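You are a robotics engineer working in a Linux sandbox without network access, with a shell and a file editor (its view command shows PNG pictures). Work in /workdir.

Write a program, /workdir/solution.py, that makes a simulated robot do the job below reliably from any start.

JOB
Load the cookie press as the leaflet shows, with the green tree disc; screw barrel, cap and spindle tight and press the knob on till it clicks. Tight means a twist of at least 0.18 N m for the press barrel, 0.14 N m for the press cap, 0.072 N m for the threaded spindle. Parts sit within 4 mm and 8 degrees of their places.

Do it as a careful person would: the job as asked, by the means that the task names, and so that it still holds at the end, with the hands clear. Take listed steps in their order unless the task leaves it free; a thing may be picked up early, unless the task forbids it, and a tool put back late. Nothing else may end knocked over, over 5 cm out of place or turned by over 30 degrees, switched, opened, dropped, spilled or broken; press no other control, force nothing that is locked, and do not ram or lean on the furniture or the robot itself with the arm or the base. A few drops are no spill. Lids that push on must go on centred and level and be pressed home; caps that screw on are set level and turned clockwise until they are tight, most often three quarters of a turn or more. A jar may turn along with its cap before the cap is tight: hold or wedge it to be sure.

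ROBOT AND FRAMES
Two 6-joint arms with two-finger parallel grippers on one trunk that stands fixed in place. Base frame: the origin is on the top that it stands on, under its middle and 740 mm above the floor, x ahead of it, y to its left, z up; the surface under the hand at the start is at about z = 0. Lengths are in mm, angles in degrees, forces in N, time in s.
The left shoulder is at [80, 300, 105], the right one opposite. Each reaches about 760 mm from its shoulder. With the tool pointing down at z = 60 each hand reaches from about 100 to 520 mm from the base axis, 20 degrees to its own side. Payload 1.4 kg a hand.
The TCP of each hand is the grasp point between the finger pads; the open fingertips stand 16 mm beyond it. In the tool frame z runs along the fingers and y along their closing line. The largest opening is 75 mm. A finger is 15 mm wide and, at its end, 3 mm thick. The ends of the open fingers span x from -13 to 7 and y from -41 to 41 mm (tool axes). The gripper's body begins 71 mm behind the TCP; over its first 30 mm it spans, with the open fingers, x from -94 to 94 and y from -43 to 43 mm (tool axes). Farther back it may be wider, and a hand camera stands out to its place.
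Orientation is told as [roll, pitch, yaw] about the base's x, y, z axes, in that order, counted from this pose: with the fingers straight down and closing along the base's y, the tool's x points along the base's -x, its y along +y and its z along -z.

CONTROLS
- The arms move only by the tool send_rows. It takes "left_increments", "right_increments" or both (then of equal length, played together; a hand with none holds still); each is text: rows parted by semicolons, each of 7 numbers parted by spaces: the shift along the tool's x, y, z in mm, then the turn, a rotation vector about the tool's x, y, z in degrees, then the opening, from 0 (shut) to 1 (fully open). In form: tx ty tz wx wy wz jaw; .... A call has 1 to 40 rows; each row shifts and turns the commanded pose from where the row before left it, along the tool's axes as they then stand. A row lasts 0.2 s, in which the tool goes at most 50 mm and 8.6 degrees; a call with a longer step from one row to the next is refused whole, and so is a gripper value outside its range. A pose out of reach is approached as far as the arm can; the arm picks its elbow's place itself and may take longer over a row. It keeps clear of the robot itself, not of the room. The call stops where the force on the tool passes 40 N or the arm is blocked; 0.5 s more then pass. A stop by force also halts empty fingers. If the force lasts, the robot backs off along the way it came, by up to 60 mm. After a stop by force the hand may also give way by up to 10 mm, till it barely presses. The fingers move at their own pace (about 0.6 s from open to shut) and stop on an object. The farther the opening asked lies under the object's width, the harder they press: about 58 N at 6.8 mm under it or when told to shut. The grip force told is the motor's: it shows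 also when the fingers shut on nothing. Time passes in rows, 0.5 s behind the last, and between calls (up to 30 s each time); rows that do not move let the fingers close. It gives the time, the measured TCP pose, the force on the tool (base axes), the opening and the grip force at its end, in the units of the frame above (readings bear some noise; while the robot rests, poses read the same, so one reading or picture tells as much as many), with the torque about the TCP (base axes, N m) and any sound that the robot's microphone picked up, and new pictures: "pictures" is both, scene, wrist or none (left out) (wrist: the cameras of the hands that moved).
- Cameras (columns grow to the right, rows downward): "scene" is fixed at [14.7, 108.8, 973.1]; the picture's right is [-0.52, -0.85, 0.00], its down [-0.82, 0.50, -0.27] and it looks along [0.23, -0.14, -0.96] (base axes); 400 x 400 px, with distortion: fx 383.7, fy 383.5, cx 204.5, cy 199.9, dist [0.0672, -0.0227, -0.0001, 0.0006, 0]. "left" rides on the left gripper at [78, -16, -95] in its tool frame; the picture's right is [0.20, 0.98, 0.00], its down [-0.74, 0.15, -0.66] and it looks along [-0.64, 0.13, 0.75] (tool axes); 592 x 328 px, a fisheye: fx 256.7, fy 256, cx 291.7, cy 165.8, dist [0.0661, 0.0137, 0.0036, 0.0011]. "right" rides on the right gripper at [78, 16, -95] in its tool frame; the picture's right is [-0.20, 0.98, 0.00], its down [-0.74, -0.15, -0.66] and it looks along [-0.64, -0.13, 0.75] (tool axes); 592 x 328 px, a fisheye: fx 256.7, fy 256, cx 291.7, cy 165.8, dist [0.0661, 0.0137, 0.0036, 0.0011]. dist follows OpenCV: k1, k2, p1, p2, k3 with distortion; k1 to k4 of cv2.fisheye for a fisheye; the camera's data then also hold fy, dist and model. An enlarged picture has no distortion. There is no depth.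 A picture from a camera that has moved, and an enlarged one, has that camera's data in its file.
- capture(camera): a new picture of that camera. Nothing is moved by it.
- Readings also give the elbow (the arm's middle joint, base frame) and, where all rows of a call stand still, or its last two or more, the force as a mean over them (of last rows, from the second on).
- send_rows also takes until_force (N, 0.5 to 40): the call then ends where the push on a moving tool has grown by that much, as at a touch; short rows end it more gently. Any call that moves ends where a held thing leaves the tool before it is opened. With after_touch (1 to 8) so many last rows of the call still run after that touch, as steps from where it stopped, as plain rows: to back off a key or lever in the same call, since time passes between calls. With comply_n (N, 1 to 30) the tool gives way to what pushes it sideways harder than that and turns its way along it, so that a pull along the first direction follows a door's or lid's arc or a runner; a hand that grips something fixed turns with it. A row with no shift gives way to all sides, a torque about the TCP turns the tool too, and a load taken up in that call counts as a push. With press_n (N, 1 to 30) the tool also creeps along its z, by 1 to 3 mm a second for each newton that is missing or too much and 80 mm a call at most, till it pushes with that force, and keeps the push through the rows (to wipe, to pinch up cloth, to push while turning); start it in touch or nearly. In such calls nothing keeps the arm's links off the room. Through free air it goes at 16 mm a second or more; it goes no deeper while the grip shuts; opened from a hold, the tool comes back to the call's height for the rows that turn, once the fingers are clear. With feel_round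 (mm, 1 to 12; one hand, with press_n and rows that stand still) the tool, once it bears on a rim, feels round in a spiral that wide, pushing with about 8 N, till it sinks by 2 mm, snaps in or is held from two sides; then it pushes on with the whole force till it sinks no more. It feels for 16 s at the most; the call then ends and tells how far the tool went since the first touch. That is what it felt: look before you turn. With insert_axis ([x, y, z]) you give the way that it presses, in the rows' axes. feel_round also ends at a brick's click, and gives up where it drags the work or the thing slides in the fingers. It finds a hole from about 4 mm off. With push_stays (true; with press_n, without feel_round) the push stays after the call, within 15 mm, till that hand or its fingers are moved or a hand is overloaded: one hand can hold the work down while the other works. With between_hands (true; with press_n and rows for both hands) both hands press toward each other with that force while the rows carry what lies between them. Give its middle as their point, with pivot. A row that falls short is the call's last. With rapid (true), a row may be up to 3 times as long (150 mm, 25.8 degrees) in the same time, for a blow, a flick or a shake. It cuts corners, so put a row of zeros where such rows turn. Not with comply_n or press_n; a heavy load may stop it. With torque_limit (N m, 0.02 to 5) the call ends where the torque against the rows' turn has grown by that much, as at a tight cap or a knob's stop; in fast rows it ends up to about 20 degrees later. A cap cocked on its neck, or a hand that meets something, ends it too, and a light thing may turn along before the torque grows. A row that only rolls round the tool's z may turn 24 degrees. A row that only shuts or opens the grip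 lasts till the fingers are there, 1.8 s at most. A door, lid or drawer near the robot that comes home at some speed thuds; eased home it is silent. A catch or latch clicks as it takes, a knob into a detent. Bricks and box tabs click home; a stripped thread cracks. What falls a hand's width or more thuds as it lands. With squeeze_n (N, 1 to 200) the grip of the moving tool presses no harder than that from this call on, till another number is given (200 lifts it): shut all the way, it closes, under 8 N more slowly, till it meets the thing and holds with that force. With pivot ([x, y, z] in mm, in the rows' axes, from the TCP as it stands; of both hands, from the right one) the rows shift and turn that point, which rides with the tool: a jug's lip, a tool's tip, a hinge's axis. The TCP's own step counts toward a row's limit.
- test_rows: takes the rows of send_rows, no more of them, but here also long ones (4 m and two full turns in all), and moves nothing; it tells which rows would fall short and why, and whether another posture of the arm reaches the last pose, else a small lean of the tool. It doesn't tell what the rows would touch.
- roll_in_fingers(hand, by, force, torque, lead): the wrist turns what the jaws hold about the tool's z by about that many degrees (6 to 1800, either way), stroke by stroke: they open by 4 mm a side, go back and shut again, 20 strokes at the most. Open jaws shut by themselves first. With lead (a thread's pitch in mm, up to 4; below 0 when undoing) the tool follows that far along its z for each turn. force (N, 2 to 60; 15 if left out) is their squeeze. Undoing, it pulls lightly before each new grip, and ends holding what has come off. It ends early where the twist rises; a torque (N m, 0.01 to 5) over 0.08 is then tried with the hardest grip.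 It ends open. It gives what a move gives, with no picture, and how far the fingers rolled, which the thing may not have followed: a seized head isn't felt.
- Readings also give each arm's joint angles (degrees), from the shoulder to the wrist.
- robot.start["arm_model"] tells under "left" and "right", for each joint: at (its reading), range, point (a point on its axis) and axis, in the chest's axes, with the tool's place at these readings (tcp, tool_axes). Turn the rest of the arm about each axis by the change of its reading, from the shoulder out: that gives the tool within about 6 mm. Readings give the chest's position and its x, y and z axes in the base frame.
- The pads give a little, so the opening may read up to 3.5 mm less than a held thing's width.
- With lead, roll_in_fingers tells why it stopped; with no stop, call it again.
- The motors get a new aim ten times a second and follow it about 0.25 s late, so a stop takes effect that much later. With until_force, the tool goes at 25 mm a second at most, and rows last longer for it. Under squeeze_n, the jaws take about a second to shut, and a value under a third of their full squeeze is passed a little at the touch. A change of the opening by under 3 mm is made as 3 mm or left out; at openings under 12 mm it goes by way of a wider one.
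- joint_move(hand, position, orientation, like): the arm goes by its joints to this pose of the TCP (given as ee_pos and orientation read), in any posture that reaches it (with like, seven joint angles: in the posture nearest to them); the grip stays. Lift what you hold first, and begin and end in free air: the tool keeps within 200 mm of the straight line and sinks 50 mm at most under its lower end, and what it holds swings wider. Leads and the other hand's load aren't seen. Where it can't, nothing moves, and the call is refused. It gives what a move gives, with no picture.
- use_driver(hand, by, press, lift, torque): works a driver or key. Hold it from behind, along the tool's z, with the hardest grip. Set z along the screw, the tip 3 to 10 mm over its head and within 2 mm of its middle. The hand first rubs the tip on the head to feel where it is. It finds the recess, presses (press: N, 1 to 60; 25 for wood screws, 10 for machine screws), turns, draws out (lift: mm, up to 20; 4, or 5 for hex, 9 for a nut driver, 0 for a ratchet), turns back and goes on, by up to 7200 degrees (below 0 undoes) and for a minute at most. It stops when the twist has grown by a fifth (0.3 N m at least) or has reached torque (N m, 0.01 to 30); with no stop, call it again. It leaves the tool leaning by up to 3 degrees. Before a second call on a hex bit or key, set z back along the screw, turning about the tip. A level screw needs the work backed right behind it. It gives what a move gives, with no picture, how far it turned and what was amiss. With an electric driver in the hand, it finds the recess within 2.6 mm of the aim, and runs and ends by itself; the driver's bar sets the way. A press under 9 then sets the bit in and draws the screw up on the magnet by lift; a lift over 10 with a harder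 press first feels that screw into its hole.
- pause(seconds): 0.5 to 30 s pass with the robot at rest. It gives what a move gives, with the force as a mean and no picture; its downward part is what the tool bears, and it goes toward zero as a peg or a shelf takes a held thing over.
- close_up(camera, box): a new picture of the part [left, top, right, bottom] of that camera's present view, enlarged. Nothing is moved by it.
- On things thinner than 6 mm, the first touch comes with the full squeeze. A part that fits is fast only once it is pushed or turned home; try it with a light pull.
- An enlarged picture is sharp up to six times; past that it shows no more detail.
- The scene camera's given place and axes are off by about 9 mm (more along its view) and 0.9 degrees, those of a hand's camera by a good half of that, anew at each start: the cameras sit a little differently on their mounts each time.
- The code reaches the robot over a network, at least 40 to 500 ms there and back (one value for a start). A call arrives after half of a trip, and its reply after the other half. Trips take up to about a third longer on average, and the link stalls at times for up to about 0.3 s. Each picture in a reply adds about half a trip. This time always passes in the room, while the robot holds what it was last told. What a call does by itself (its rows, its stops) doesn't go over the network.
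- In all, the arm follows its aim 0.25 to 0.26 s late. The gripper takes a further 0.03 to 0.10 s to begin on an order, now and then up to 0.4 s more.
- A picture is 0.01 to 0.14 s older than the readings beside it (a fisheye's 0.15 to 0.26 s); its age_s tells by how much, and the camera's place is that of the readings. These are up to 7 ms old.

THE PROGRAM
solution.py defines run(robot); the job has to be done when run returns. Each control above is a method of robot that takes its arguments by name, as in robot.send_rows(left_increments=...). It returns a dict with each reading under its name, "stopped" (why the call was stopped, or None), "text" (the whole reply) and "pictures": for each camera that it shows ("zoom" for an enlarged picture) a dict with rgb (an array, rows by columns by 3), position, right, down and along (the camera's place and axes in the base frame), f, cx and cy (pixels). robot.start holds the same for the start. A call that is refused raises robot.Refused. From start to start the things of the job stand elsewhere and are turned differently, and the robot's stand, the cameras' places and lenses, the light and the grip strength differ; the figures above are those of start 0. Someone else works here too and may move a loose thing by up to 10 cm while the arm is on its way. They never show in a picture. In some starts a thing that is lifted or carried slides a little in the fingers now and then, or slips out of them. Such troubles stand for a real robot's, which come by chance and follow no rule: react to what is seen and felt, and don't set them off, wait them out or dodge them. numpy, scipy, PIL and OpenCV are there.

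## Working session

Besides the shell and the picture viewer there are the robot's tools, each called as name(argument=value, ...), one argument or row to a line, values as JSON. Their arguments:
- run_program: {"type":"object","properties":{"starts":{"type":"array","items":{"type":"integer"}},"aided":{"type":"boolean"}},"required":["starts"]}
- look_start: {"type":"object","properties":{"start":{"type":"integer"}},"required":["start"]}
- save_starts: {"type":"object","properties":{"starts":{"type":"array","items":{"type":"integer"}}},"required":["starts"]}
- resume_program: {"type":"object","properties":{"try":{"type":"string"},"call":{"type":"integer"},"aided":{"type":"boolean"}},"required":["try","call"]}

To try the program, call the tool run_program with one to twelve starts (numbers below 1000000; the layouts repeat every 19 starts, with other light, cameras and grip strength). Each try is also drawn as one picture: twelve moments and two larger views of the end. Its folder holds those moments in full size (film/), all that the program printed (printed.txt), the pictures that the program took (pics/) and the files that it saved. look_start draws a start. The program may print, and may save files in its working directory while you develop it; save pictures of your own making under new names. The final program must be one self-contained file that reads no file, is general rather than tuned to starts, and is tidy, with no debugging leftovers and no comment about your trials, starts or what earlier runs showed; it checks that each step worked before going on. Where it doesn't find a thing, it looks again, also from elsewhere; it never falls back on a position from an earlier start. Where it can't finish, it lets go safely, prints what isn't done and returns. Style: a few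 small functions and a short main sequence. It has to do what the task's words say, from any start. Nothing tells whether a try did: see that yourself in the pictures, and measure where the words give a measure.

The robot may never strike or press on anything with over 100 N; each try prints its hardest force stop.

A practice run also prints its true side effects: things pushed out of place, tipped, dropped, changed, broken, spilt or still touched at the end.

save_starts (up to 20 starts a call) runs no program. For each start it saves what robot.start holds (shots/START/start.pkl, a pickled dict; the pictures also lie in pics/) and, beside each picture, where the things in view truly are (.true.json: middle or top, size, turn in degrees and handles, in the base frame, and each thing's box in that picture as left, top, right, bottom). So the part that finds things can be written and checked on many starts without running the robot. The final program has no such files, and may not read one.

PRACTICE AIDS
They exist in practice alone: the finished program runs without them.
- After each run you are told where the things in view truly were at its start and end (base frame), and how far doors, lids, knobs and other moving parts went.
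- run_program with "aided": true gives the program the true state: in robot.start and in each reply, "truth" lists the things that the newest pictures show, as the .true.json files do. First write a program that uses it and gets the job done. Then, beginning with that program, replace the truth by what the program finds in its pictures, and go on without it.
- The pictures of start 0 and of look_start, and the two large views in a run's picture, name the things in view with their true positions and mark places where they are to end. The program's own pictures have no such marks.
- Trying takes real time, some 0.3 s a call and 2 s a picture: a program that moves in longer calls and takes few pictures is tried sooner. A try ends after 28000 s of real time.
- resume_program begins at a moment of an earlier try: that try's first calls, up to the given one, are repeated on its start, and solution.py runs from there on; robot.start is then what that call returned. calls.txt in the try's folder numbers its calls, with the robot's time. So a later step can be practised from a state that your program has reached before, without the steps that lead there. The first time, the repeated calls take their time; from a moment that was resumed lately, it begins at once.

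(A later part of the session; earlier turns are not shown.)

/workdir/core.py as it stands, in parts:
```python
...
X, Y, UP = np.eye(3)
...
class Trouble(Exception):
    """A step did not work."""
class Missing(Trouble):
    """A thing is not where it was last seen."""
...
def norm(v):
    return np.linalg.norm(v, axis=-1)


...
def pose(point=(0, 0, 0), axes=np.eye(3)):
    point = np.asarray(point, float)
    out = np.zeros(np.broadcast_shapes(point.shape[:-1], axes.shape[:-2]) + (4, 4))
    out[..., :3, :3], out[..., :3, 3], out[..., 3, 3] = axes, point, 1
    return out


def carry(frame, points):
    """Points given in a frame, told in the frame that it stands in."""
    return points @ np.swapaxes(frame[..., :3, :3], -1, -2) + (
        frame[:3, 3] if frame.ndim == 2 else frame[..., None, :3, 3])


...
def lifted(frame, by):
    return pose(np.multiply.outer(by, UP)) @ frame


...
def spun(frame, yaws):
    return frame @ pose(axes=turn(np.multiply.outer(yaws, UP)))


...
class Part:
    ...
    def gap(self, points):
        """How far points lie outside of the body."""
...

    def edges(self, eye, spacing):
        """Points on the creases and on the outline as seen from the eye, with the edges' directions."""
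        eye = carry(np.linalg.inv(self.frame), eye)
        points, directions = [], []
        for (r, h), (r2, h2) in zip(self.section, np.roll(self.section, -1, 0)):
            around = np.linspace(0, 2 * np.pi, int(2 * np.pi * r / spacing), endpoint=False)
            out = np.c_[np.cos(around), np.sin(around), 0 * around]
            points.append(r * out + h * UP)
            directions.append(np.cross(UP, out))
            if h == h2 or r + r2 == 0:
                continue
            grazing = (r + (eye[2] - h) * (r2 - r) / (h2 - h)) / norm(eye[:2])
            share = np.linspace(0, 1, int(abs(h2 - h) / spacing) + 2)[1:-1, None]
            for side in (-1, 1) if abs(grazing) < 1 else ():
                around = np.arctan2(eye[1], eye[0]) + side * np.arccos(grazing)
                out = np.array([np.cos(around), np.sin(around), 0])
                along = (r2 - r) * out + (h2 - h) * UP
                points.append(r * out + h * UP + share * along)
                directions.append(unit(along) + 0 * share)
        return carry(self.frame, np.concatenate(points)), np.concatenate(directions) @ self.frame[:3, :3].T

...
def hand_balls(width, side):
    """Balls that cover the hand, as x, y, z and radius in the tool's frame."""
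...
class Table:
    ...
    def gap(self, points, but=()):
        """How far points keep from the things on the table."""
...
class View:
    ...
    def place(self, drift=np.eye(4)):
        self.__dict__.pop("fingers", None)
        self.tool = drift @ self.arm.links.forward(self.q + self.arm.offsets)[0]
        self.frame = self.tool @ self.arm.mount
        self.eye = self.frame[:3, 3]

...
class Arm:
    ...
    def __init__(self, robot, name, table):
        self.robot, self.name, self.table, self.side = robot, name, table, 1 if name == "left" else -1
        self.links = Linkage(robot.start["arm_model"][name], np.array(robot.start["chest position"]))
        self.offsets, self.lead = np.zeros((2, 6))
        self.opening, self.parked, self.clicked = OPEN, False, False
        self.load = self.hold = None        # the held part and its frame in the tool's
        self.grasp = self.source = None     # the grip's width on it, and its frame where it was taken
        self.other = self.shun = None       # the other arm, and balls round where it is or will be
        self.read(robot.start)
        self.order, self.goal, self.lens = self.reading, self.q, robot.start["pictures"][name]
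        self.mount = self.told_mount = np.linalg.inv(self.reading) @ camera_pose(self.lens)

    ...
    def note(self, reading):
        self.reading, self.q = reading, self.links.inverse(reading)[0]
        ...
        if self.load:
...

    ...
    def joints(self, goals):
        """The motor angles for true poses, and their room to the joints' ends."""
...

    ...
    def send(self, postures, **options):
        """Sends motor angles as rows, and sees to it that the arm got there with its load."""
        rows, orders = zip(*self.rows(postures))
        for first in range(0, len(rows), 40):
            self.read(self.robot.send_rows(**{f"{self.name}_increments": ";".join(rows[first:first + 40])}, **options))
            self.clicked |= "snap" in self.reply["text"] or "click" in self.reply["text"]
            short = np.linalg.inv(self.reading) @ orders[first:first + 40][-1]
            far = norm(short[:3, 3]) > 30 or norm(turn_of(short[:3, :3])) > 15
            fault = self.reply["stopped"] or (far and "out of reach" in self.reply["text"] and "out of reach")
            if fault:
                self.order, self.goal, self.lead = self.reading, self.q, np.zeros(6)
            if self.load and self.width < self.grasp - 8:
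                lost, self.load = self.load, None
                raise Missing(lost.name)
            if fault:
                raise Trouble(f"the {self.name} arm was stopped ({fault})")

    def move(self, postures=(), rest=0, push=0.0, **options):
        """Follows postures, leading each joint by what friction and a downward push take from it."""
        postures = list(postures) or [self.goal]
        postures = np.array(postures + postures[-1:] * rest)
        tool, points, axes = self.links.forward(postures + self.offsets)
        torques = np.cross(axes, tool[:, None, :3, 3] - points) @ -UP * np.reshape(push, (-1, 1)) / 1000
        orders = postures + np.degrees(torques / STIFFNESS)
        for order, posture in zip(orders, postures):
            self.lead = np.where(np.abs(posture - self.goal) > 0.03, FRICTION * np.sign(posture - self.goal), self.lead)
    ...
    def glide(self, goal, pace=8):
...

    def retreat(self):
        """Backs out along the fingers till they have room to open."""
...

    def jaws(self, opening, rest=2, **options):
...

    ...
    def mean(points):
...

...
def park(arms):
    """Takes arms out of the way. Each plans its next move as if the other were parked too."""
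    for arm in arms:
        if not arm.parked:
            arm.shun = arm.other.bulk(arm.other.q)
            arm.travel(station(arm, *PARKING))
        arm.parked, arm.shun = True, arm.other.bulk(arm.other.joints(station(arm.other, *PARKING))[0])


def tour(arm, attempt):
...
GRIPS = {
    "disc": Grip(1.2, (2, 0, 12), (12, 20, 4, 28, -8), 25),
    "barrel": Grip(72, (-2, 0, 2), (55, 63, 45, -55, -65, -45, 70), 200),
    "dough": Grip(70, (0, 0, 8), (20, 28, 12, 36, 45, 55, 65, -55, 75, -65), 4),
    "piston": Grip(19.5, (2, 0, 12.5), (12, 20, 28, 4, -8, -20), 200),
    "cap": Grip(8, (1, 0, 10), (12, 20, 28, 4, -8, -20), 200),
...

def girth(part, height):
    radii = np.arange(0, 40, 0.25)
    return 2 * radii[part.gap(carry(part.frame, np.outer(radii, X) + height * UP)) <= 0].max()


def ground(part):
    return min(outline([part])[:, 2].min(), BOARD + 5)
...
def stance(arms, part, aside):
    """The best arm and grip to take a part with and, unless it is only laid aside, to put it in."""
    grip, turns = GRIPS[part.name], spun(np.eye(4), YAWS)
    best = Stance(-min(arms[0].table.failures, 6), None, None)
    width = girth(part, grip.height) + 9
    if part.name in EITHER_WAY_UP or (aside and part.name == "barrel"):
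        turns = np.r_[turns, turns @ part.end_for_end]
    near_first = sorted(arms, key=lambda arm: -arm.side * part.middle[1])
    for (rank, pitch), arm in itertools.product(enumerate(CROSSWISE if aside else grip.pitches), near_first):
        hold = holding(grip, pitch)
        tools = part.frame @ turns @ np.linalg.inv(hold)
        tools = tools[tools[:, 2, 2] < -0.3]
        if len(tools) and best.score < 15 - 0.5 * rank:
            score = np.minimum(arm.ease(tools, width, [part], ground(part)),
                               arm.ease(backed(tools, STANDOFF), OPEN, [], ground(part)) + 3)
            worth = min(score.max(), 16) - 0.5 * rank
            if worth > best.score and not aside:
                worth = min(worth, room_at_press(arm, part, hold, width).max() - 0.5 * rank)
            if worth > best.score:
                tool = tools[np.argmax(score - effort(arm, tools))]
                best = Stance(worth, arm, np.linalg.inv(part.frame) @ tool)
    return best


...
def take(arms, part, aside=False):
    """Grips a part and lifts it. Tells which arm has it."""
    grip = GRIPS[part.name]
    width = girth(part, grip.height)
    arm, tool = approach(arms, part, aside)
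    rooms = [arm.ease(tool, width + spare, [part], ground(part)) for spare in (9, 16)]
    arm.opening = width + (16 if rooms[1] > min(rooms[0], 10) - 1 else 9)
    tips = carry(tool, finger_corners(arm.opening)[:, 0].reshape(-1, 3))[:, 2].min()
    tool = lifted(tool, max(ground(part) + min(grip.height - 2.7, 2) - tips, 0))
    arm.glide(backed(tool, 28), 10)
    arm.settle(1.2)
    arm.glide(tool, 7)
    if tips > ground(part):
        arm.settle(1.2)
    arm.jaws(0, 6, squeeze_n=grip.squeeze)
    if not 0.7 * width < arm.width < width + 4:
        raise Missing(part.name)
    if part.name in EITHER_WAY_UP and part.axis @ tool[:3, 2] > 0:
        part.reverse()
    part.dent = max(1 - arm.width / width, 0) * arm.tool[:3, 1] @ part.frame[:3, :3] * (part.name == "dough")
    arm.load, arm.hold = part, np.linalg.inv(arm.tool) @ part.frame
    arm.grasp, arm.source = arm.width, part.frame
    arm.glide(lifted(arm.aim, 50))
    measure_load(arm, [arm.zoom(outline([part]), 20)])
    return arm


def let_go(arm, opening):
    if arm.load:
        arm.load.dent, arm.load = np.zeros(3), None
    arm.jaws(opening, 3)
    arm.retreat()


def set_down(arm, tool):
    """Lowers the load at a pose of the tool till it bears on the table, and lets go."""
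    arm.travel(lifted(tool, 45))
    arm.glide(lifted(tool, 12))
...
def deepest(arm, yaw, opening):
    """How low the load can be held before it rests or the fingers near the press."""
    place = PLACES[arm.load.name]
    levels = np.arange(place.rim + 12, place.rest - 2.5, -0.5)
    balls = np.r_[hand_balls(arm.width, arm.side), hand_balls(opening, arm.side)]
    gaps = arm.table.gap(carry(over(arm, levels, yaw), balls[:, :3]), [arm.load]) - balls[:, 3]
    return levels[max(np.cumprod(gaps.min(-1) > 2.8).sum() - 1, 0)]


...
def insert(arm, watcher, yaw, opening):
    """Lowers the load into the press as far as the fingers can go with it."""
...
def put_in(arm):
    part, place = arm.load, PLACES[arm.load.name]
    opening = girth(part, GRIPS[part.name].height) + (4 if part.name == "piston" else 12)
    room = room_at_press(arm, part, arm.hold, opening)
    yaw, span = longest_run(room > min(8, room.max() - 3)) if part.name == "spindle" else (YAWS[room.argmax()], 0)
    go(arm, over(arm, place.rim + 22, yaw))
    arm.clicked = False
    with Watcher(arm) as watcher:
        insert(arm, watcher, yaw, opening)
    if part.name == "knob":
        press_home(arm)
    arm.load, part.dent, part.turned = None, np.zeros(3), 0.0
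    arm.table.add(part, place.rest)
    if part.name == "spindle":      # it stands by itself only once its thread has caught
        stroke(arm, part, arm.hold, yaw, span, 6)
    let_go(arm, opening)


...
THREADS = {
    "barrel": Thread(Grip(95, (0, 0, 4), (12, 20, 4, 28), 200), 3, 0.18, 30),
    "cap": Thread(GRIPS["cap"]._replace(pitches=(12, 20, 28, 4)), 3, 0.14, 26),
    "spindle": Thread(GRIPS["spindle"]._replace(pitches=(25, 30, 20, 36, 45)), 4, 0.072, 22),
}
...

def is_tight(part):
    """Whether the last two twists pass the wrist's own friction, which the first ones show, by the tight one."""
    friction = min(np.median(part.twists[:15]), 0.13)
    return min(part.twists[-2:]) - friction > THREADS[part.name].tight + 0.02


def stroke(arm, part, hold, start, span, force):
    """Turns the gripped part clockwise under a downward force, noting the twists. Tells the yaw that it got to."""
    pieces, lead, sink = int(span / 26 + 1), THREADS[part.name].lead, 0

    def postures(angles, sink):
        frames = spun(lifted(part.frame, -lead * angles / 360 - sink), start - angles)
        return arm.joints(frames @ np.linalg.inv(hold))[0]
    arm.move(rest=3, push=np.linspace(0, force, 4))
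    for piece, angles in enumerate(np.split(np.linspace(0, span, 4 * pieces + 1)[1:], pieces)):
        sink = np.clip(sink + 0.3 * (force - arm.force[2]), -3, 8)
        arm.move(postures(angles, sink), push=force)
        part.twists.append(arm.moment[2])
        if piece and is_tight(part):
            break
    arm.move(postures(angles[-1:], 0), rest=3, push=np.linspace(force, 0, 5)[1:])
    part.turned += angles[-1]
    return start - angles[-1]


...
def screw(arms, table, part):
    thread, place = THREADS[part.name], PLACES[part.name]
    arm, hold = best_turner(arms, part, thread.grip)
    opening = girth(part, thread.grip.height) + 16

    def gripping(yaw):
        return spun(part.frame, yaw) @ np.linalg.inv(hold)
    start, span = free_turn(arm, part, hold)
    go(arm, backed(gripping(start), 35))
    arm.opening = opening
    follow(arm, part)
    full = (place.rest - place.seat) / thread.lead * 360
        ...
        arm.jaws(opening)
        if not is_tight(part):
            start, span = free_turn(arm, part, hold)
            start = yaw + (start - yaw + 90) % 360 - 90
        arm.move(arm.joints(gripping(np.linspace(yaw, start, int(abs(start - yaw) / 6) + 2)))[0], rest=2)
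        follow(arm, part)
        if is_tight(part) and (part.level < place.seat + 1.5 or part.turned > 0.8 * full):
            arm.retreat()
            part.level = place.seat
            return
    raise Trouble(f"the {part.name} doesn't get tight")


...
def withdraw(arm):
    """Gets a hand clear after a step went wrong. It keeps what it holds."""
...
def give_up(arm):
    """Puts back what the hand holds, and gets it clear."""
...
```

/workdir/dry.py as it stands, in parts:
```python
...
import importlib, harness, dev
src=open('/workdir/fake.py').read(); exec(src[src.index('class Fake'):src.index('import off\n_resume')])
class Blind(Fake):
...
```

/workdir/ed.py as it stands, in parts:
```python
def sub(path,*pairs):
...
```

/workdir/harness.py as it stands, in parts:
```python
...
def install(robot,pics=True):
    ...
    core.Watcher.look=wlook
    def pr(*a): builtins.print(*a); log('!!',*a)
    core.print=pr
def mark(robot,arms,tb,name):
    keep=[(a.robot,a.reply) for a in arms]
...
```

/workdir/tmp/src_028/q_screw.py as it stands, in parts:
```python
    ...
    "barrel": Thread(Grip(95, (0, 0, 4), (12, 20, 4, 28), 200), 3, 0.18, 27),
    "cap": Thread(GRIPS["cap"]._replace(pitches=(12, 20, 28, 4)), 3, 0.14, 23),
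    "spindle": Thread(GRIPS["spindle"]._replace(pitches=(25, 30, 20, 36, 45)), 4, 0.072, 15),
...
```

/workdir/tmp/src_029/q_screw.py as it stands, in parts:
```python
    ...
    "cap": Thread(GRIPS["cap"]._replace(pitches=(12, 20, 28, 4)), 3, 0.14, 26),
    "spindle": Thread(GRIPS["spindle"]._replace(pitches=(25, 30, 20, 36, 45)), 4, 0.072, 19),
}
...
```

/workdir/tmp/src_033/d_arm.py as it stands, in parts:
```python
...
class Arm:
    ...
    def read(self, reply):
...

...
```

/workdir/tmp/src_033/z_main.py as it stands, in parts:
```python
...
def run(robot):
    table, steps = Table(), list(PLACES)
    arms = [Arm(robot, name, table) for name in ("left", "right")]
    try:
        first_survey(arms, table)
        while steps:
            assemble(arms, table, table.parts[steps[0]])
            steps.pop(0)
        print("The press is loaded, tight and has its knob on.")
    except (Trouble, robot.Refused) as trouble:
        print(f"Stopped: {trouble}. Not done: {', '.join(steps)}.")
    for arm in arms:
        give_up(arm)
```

```bash
cd /workdir; cat > tmp/e2.py <<'EOF'
import sys; sys.path.insert(0,'/workdir')
from ed import sub
sub('p_hands.py',
'''def girth(part, height):
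    radii = np.arange(0, 40, 0.25)
    return 2 * radii[part.gap(carry(part.frame, np.outer(radii, X) + height * UP)) <= 0].max()


''','',
'width = girth(part, grip.height) + 9','width = part.girth(grip.height) + 9',
'width = girth(part, grip.height)\n','width = part.girth(grip.height)\n',
'opening = girth(part, GRIPS[part.name].height)','opening = part.girth(GRIPS[part.name].height)',
'''    arm.jaws(opening, 3)
    arm.retreat()
''','''    arm.jaws(opening, 3)
    if arm.width < arm.opening - 5:     # the fingers have met something, and would drag it along
        arm.jaws(arm.width - 3, 3)
        arm.glide(lifted(arm.aim, 25), 5)
        arm.jaws(opening, 3)
    arm.retreat()
''',
'''    balls = np.r_[hand_balls(arm.width, arm.side), hand_balls(opening, arm.side)]
''','''    balls = np.concatenate([hand_balls(width, arm.side) for width in np.linspace(arm.width, opening, 5)])
''',
'''    arm.grasp, arm.source = arm.width, part.frame
''','''    arm.grasp, arm.source, arm.fumbles = arm.width, part.frame, 0
''')
sub('a_parts.py',
'''    def edges(self, eye, spacing):''','''    def girth(self, height):
        radii = np.arange(0, 40, self.GRAIN)
        return 2 * np.max(radii * (self.gap(carry(self.frame, np.outer(radii, X) + height * UP)) <= 0))

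    def edges(self, eye, spacing):''')
sub('d_arm.py',
'''        self.other = self.shun = None ''','''        self.fumbles = 0                    # how often putting it in has gone wrong
        self.other = self.shun = None ''',
'''            if self.load and self.width < self.grasp - 8:
                lost, self.load = self.load, None
                raise Missing(lost.name)
            if fault:
                raise Trouble(f"the {self.name} arm was stopped ({fault})")
''','''            if self.load and self.width < self.grasp - 8:
                self.slip(fault)
            if fault:
                raise Trouble(f"the {self.name} arm was stopped ({fault})")

    def slip(self, stopped):
        """Notes that the load has left the fingers, unless they have caught it by its thin top."""
        part = self.load
        if stopped or abs(self.width - part.girth(part.height - 4)) > 3:
            self.load = None
            raise Missing(part.name)
        self.hold, self.grasp = self.hold @ pose(-12 * UP), self.width
        self.note(self.reading)
''')
sub('q_screw.py',
'opening = girth(part, thread.grip.height) + 16','opening = part.girth(thread.grip.height) + 16',
'200), 3, 0.18, 30)','200), 3, 0.18, 28)','3, 0.14, 26)','3, 0.14, 23)','4, 0.072, 22)','4, 0.072, 19)',
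'''    friction = min(np.median(part.twists[:15]), 0.13)
    return min(part.twists[-2:]) - friction > THREADS[part.name].tight + 0.02
''','''    spare = np.array(part.twists[-2:]) - min(np.median(part.twists[:15]), 0.13) - THREADS[part.name].tight
    return spare.min() > 0 and spare.mean() > 0.035
''',
'''    pieces, lead, sink = int(span / 26 + 1), THREADS[part.name].lead, 0

    def postures(angles, sink):
        frames = spun(lifted(part.frame, -lead * angles / 360 - sink), start - angles)
        return arm.joints(frames @ np.linalg.inv(hold))[0]
    arm.move(rest=3, push=np.linspace(0, force, 4))
    for piece, angles in enumerate(np.split(np.linspace(0, span, 4 * pieces + 1)[1:], pieces)):
        sink = np.clip(sink + 0.3 * (force - arm.force[2]), -3, 8)
        arm.move(postures(angles, sink), push=force)
        part.twists.append(arm.moment[2])
        if piece and is_tight(part):
            break
    arm.move(postures(angles[-1:], 0), rest=3, push=np.linspace(force, 0, 5)[1:])
''','''    pieces, lead, sink = int(span / 26 + 1), THREADS[part.name].lead, 0

    def postures(angles, sink):
        frames = spun(lifted(part.frame, -lead * angles / 360 - sink), start - angles)
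        return arm.joints(frames @ np.linalg.inv(hold))[0]
    arm.move(rest=3, push=np.linspace(0, force, 4))
    height = arm.tool[2, 3]
    for piece, angles in enumerate(np.split(np.linspace(0, span, 4 * pieces + 1)[1:], pieces)):
        sink = np.clip(sink + 0.3 * (force - arm.force[2]) + force / 40, -3, 10)       # the fingers creep down
        arm.move(postures(angles, sink), push=force)
        part.twists.append(arm.moment[2])
        if piece and (is_tight(part) or norm((arm.tool - arm.aim)[:2, 3]) > 14):
            break
    crept = np.clip(height - arm.tool[2, 3] - lead * angles[-1] / 360 - 3, 0, 8)
    arm.move(postures(angles[-1:], crept), rest=3, push=np.linspace(force, 0, 5)[1:])
''')
sub('z_main.py',
'''            for arm in arms:
                withdraw(arm)
''','''            for arm in arms:
                withdraw(arm)
                arm.fumbles += missing is None
                if arm.load and arm.fumbles > 2:        # a fresh grip may do better
                    give_up(arm)
                    missing = part.name
''')
EOF
python tmp/e2.py; sh build.sh; grep -n "girth(" core.py; cat dry.py | head -40
```

```text
236:    def girth(self, height):
625:        if stopped or abs(self.width - part.girth(part.height - 4)) > 3:
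1314:    width = part.girth(grip.height) + 9
1363:    width = part.girth(grip.height)
1574:    opening = part.girth(GRIPS[part.name].height) + (4 if part.name == "piston" else 12)
1661:    opening = part.girth(thread.grip.height) + 16
"""python dry.py N.. : blind dry run of core.run on detected tables"""
from off import *
import importlib, harness, dev
src=open('/workdir/fake.py').read(); exec(src[src.index('class Fake'):src.index('import off\n_resume')])
class Blind(Fake):
    width=40
    def send_rows(s,**kw):
        r=Fake.send_rows(s,**kw)
        for h in('left','right'):
            if h+'_increments' in kw:
                o=float(kw[h+'_increments'].split()[-1])*75; s.r[h+'_grip_width']=o if o>0 else s.width
        s.r['text']='snap'; return dict(s.r)
    def capture(s,camera):
        p=s.close_up(camera,[0,0,10,10])['pictures']['zoom']; return dict(pictures={camera:dict(s.start['pictures'][camera],**{k:p[k] for k in('position','right','down','along')})})
n=int(sys.argv[1]); d=f'/workdir/tmp/fake{sys.argv[2]}_start{n}'; os.makedirs(d,exist_ok=True); os.chdir(d)
f=Blind(n); cal,_=calibrated(n); det=pickle.load(open(f'/workdir/tmp/table{n}.pkl','rb'))[0]
if n==18: ref=Table(); ref_table(n,ref); det.parts['piston']=ref.parts['piston']
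def calibrate(arms,views):
    for a,c in zip(arms,cal): a.offsets,a.mount=c.offsets,c.mount; a.note(a.reading)
    log('views',len(views))
def find(table,part,views,votes): part.frame=det.parts[part.name].frame; return 1
core.calibrate=calibrate; core.find_leaflet=lambda v:det.leaflet; core.find=find; core.colour_votes=lambda *a:None; core.sight=lambda *a:True; core.rim_edge=lambda p,v,r,h:float((r==21)==bool(int(sys.argv[2]))); core.colour_shows=lambda *a:True
now=[None]; asm=core.assemble
def assemble(arms,tb,p): now[:]=[p,tb]; f.width=girth(p,GRIPS[p.name].height)-1; asm(arms,tb,p)
core.assemble=assemble; core.is_tight=lambda p:len(p.twists)>2 and now[0].at(0)[2]-now[1].press[0].at(0)[2]-PLACES[now[0].name].seat<0.3
t=time.time(); robot=Spy(f); harness.install(robot,False); core.run(robot); dev.F.flush()
L=open('log.txt').read().split('\n')
print(n,robot.n,'calls',round(f.r['clock']),'s cpu',round(time.time()-t),*[l for l in L if l.startswith('views')],*[l.split()[2][0]+l.split()[4]+'/'+l.split()[6]+'A'*(l.split()[-1]=='True') for l in L if l.startswith('<< stance')],'|',*[l.split()[2][0]+l.split()[4]+':'+l.split()[6] for l in L if l.startswith('<< best_turner')],'|',*[l.split()[2][0]+'/'.join(l.split()[4::2]) for l in L if l.startswith('<< watcher')])
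```

```bash
cd /workdir; cat > tmp/e3.py <<'EOF'
import sys; sys.path.insert(0,'/workdir')
from ed import sub
sub('d_arm.py',
'if self.load and self.width < self.grasp - 8:','if self.load and self.width < max(self.grasp - 8, 4):',
'if stopped or abs(self.width - part.girth(part.height - 4)) > 3:','if stopped or self.width < 4 or abs(self.width - part.girth(part.height - 4)) > 3:')
sub('z_main.py',
'''    except (Trouble, robot.Refused) as trouble:
        print(f"Stopped''','''    except Exception as trouble:        # whatever it was, the hands have to get clear
        print(f"Stopped''')
EOF
python tmp/e3.py; sh build.sh; sed -i 's/girth(p,GRIPS\[p.name\].height)/p.girth(GRIPS[p.name].height)/' dry.py dry2.py
python - <<'EOF'
s=open('/workdir/harness.py').read()
s=s.replace("    def pr(*a): builtins.print(*a); log('!!',*a)","    def pr(*a):\n        builtins.print(*a); log('!!',*a)\n        if str(a[0]).startswith('Stopped'): log(traceback.format_exc())")
s+='''
def dev_drops(robot,plan):
    """whole job, but the fingers are opened once per planned part: 'lift' right after the lift, a share for mid-carry"""
    robot=Spy(robot); install(robot); tk=core.take
    def take(arms,part,aside=False):
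        arm=tk(arms,part,aside); how=plan.pop(part.name,None)
        if how is None: return arm
        if how!='lift': arm.glide(pose(np.array(how,float))@arm.aim,15)
        log('** DROP',part.name,np.round(part.middle))
        getattr(robot,'send_rows')(**{arm.name+'_increments':';'.join(['0 0 0 0 0 0 %.2f'%min(1,(arm.width+25)/75)]*4)})
        arm.move(rest=8)
        return arm
    core.take=take
    try: core.run(robot)
    except Exception: log(traceback.format_exc()); print(traceback.format_exc()[-900:])
    log('END',robot.n,robot.clock,f'cpu {time.process_time():.0f}')
'''
open('/workdir/harness.py','w').write(s)
EOF
for n in 2 9; do OMP_NUM_THREADS=1 python dry.py $n 1 & done; wait
```

```text
The press is loaded, tight and has its knob on.
9 671 calls 1132 s cpu 36 views 16 l16.0/12 l3.1/-65 l16.0/-100A l3.2/-65 l16.0/20 r15.5/20 r16.0/12 r16.0/30 r13.8/35 | l12:150 r12:138 r30:78 | r264/78/23/58 r247/58/26/23 r294/74/26/20 l278/76/26/25 l280/76/26/37 l251/76/26/49 l278/68/18/24
The press is loaded, tight and has its knob on.
2 646 calls 1120 s cpu 40 views 16 l16.0/12 n0/- r14.8/100A r13.1/-65 l15.5/28 r16.0/12 r16.0/12 r16.0/30 r15.0/35 | r12:150 r12:150 r30:90 | r265/77/19/49 l248/59/26/31 r290/64/22/2 l322/66/26/0 l275/66/24/12 l296/66/26/42 l278/68/21/12
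```

```bash
cd /workdir; ls runs/033_start58 | grep -v "^f[0-9]" | head -30; sed -n 100,104p runs/033_start58/calls.txt | cut -c1-500; cat runs/033_start58/printed.txt | head
```

```text
at_barrel.pkl
at_cap.pkl
at_disc.pkl
at_dough.pkl
at_knob.pkl
at_piston.pkl
at_spindle.pkl
calls.txt
film
film.png
log.txt
pics
printed.txt
solution.py
survey364.pkl
survey39.pkl
survey406.pkl
100 310.6 s send_rows
101 316.4 s send_rows
102 322.3 s send_rows
103 324.1 s send_rows
104 325.6 s send_rows
spindle: the spindle is not where it should be
spindle: the spindle is not where it should be
The press is loaded, tight and has its knob on.
```

```bash
cd /workdir; cat > tmp/e4.py <<'EOF'
import sys; sys.path.insert(0,'/workdir')
from ed import sub
sub('q_screw.py',
'''def is_tight(part):
    """Whether the last two twists pass the wrist's own friction, which the first ones show, by the tight one."""
    spare = np.array(part.twists[-2:]) - min(np.median(part.twists[:15]), 0.13) - THREADS[part.name].tight
''','''def last_twists(part):
    """The last two twists read, less the wrist's own friction, which the first ones show."""
    return np.array(part.twists[-2:]) - min(np.median(part.twists[:15]), 0.13)


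def is_tight(part):
    spare = last_twists(part) - THREADS[part.name].tight
''',
'''            part.level = place.seat
            return
''','''            part.level = place.seat
            print(f"The {part.name} is tight: it took {last_twists(part).mean():.2f} N m.")
            return
''')
EOF
python tmp/e4.py; sh build.sh; sed -i 's/^core.assemble=assemble; /core.assemble=assemble; core.last_twists=lambda p:np.zeros(2); /' dry.py; OMP_NUM_THREADS=1 python dry.py 5 1; cp core.py solution.py; rm -rf tmp/src_034; cp -r src tmp/src_034
```

```text
The barrel is tight: it took 0.00 N m.
The cap is tight: it took 0.00 N m.
The spindle is tight: it took 0.00 N m.
The press is loaded, tight and has its knob on.
5 617 calls 1050 s cpu 41 views 16 l15.9/12 n0/- l14.0/95A l12.6/63 l15.5/28 r16.0/12 r16.0/12 r16.0/30 r15.4/28 | l12:150 r12:150 r30:96 | r264/78/21/34 r248/56/22/18 r290/65/26/13 l278/76/26/20 l280/76/26/20 l246/67/21/73 l285/78/24/20
```

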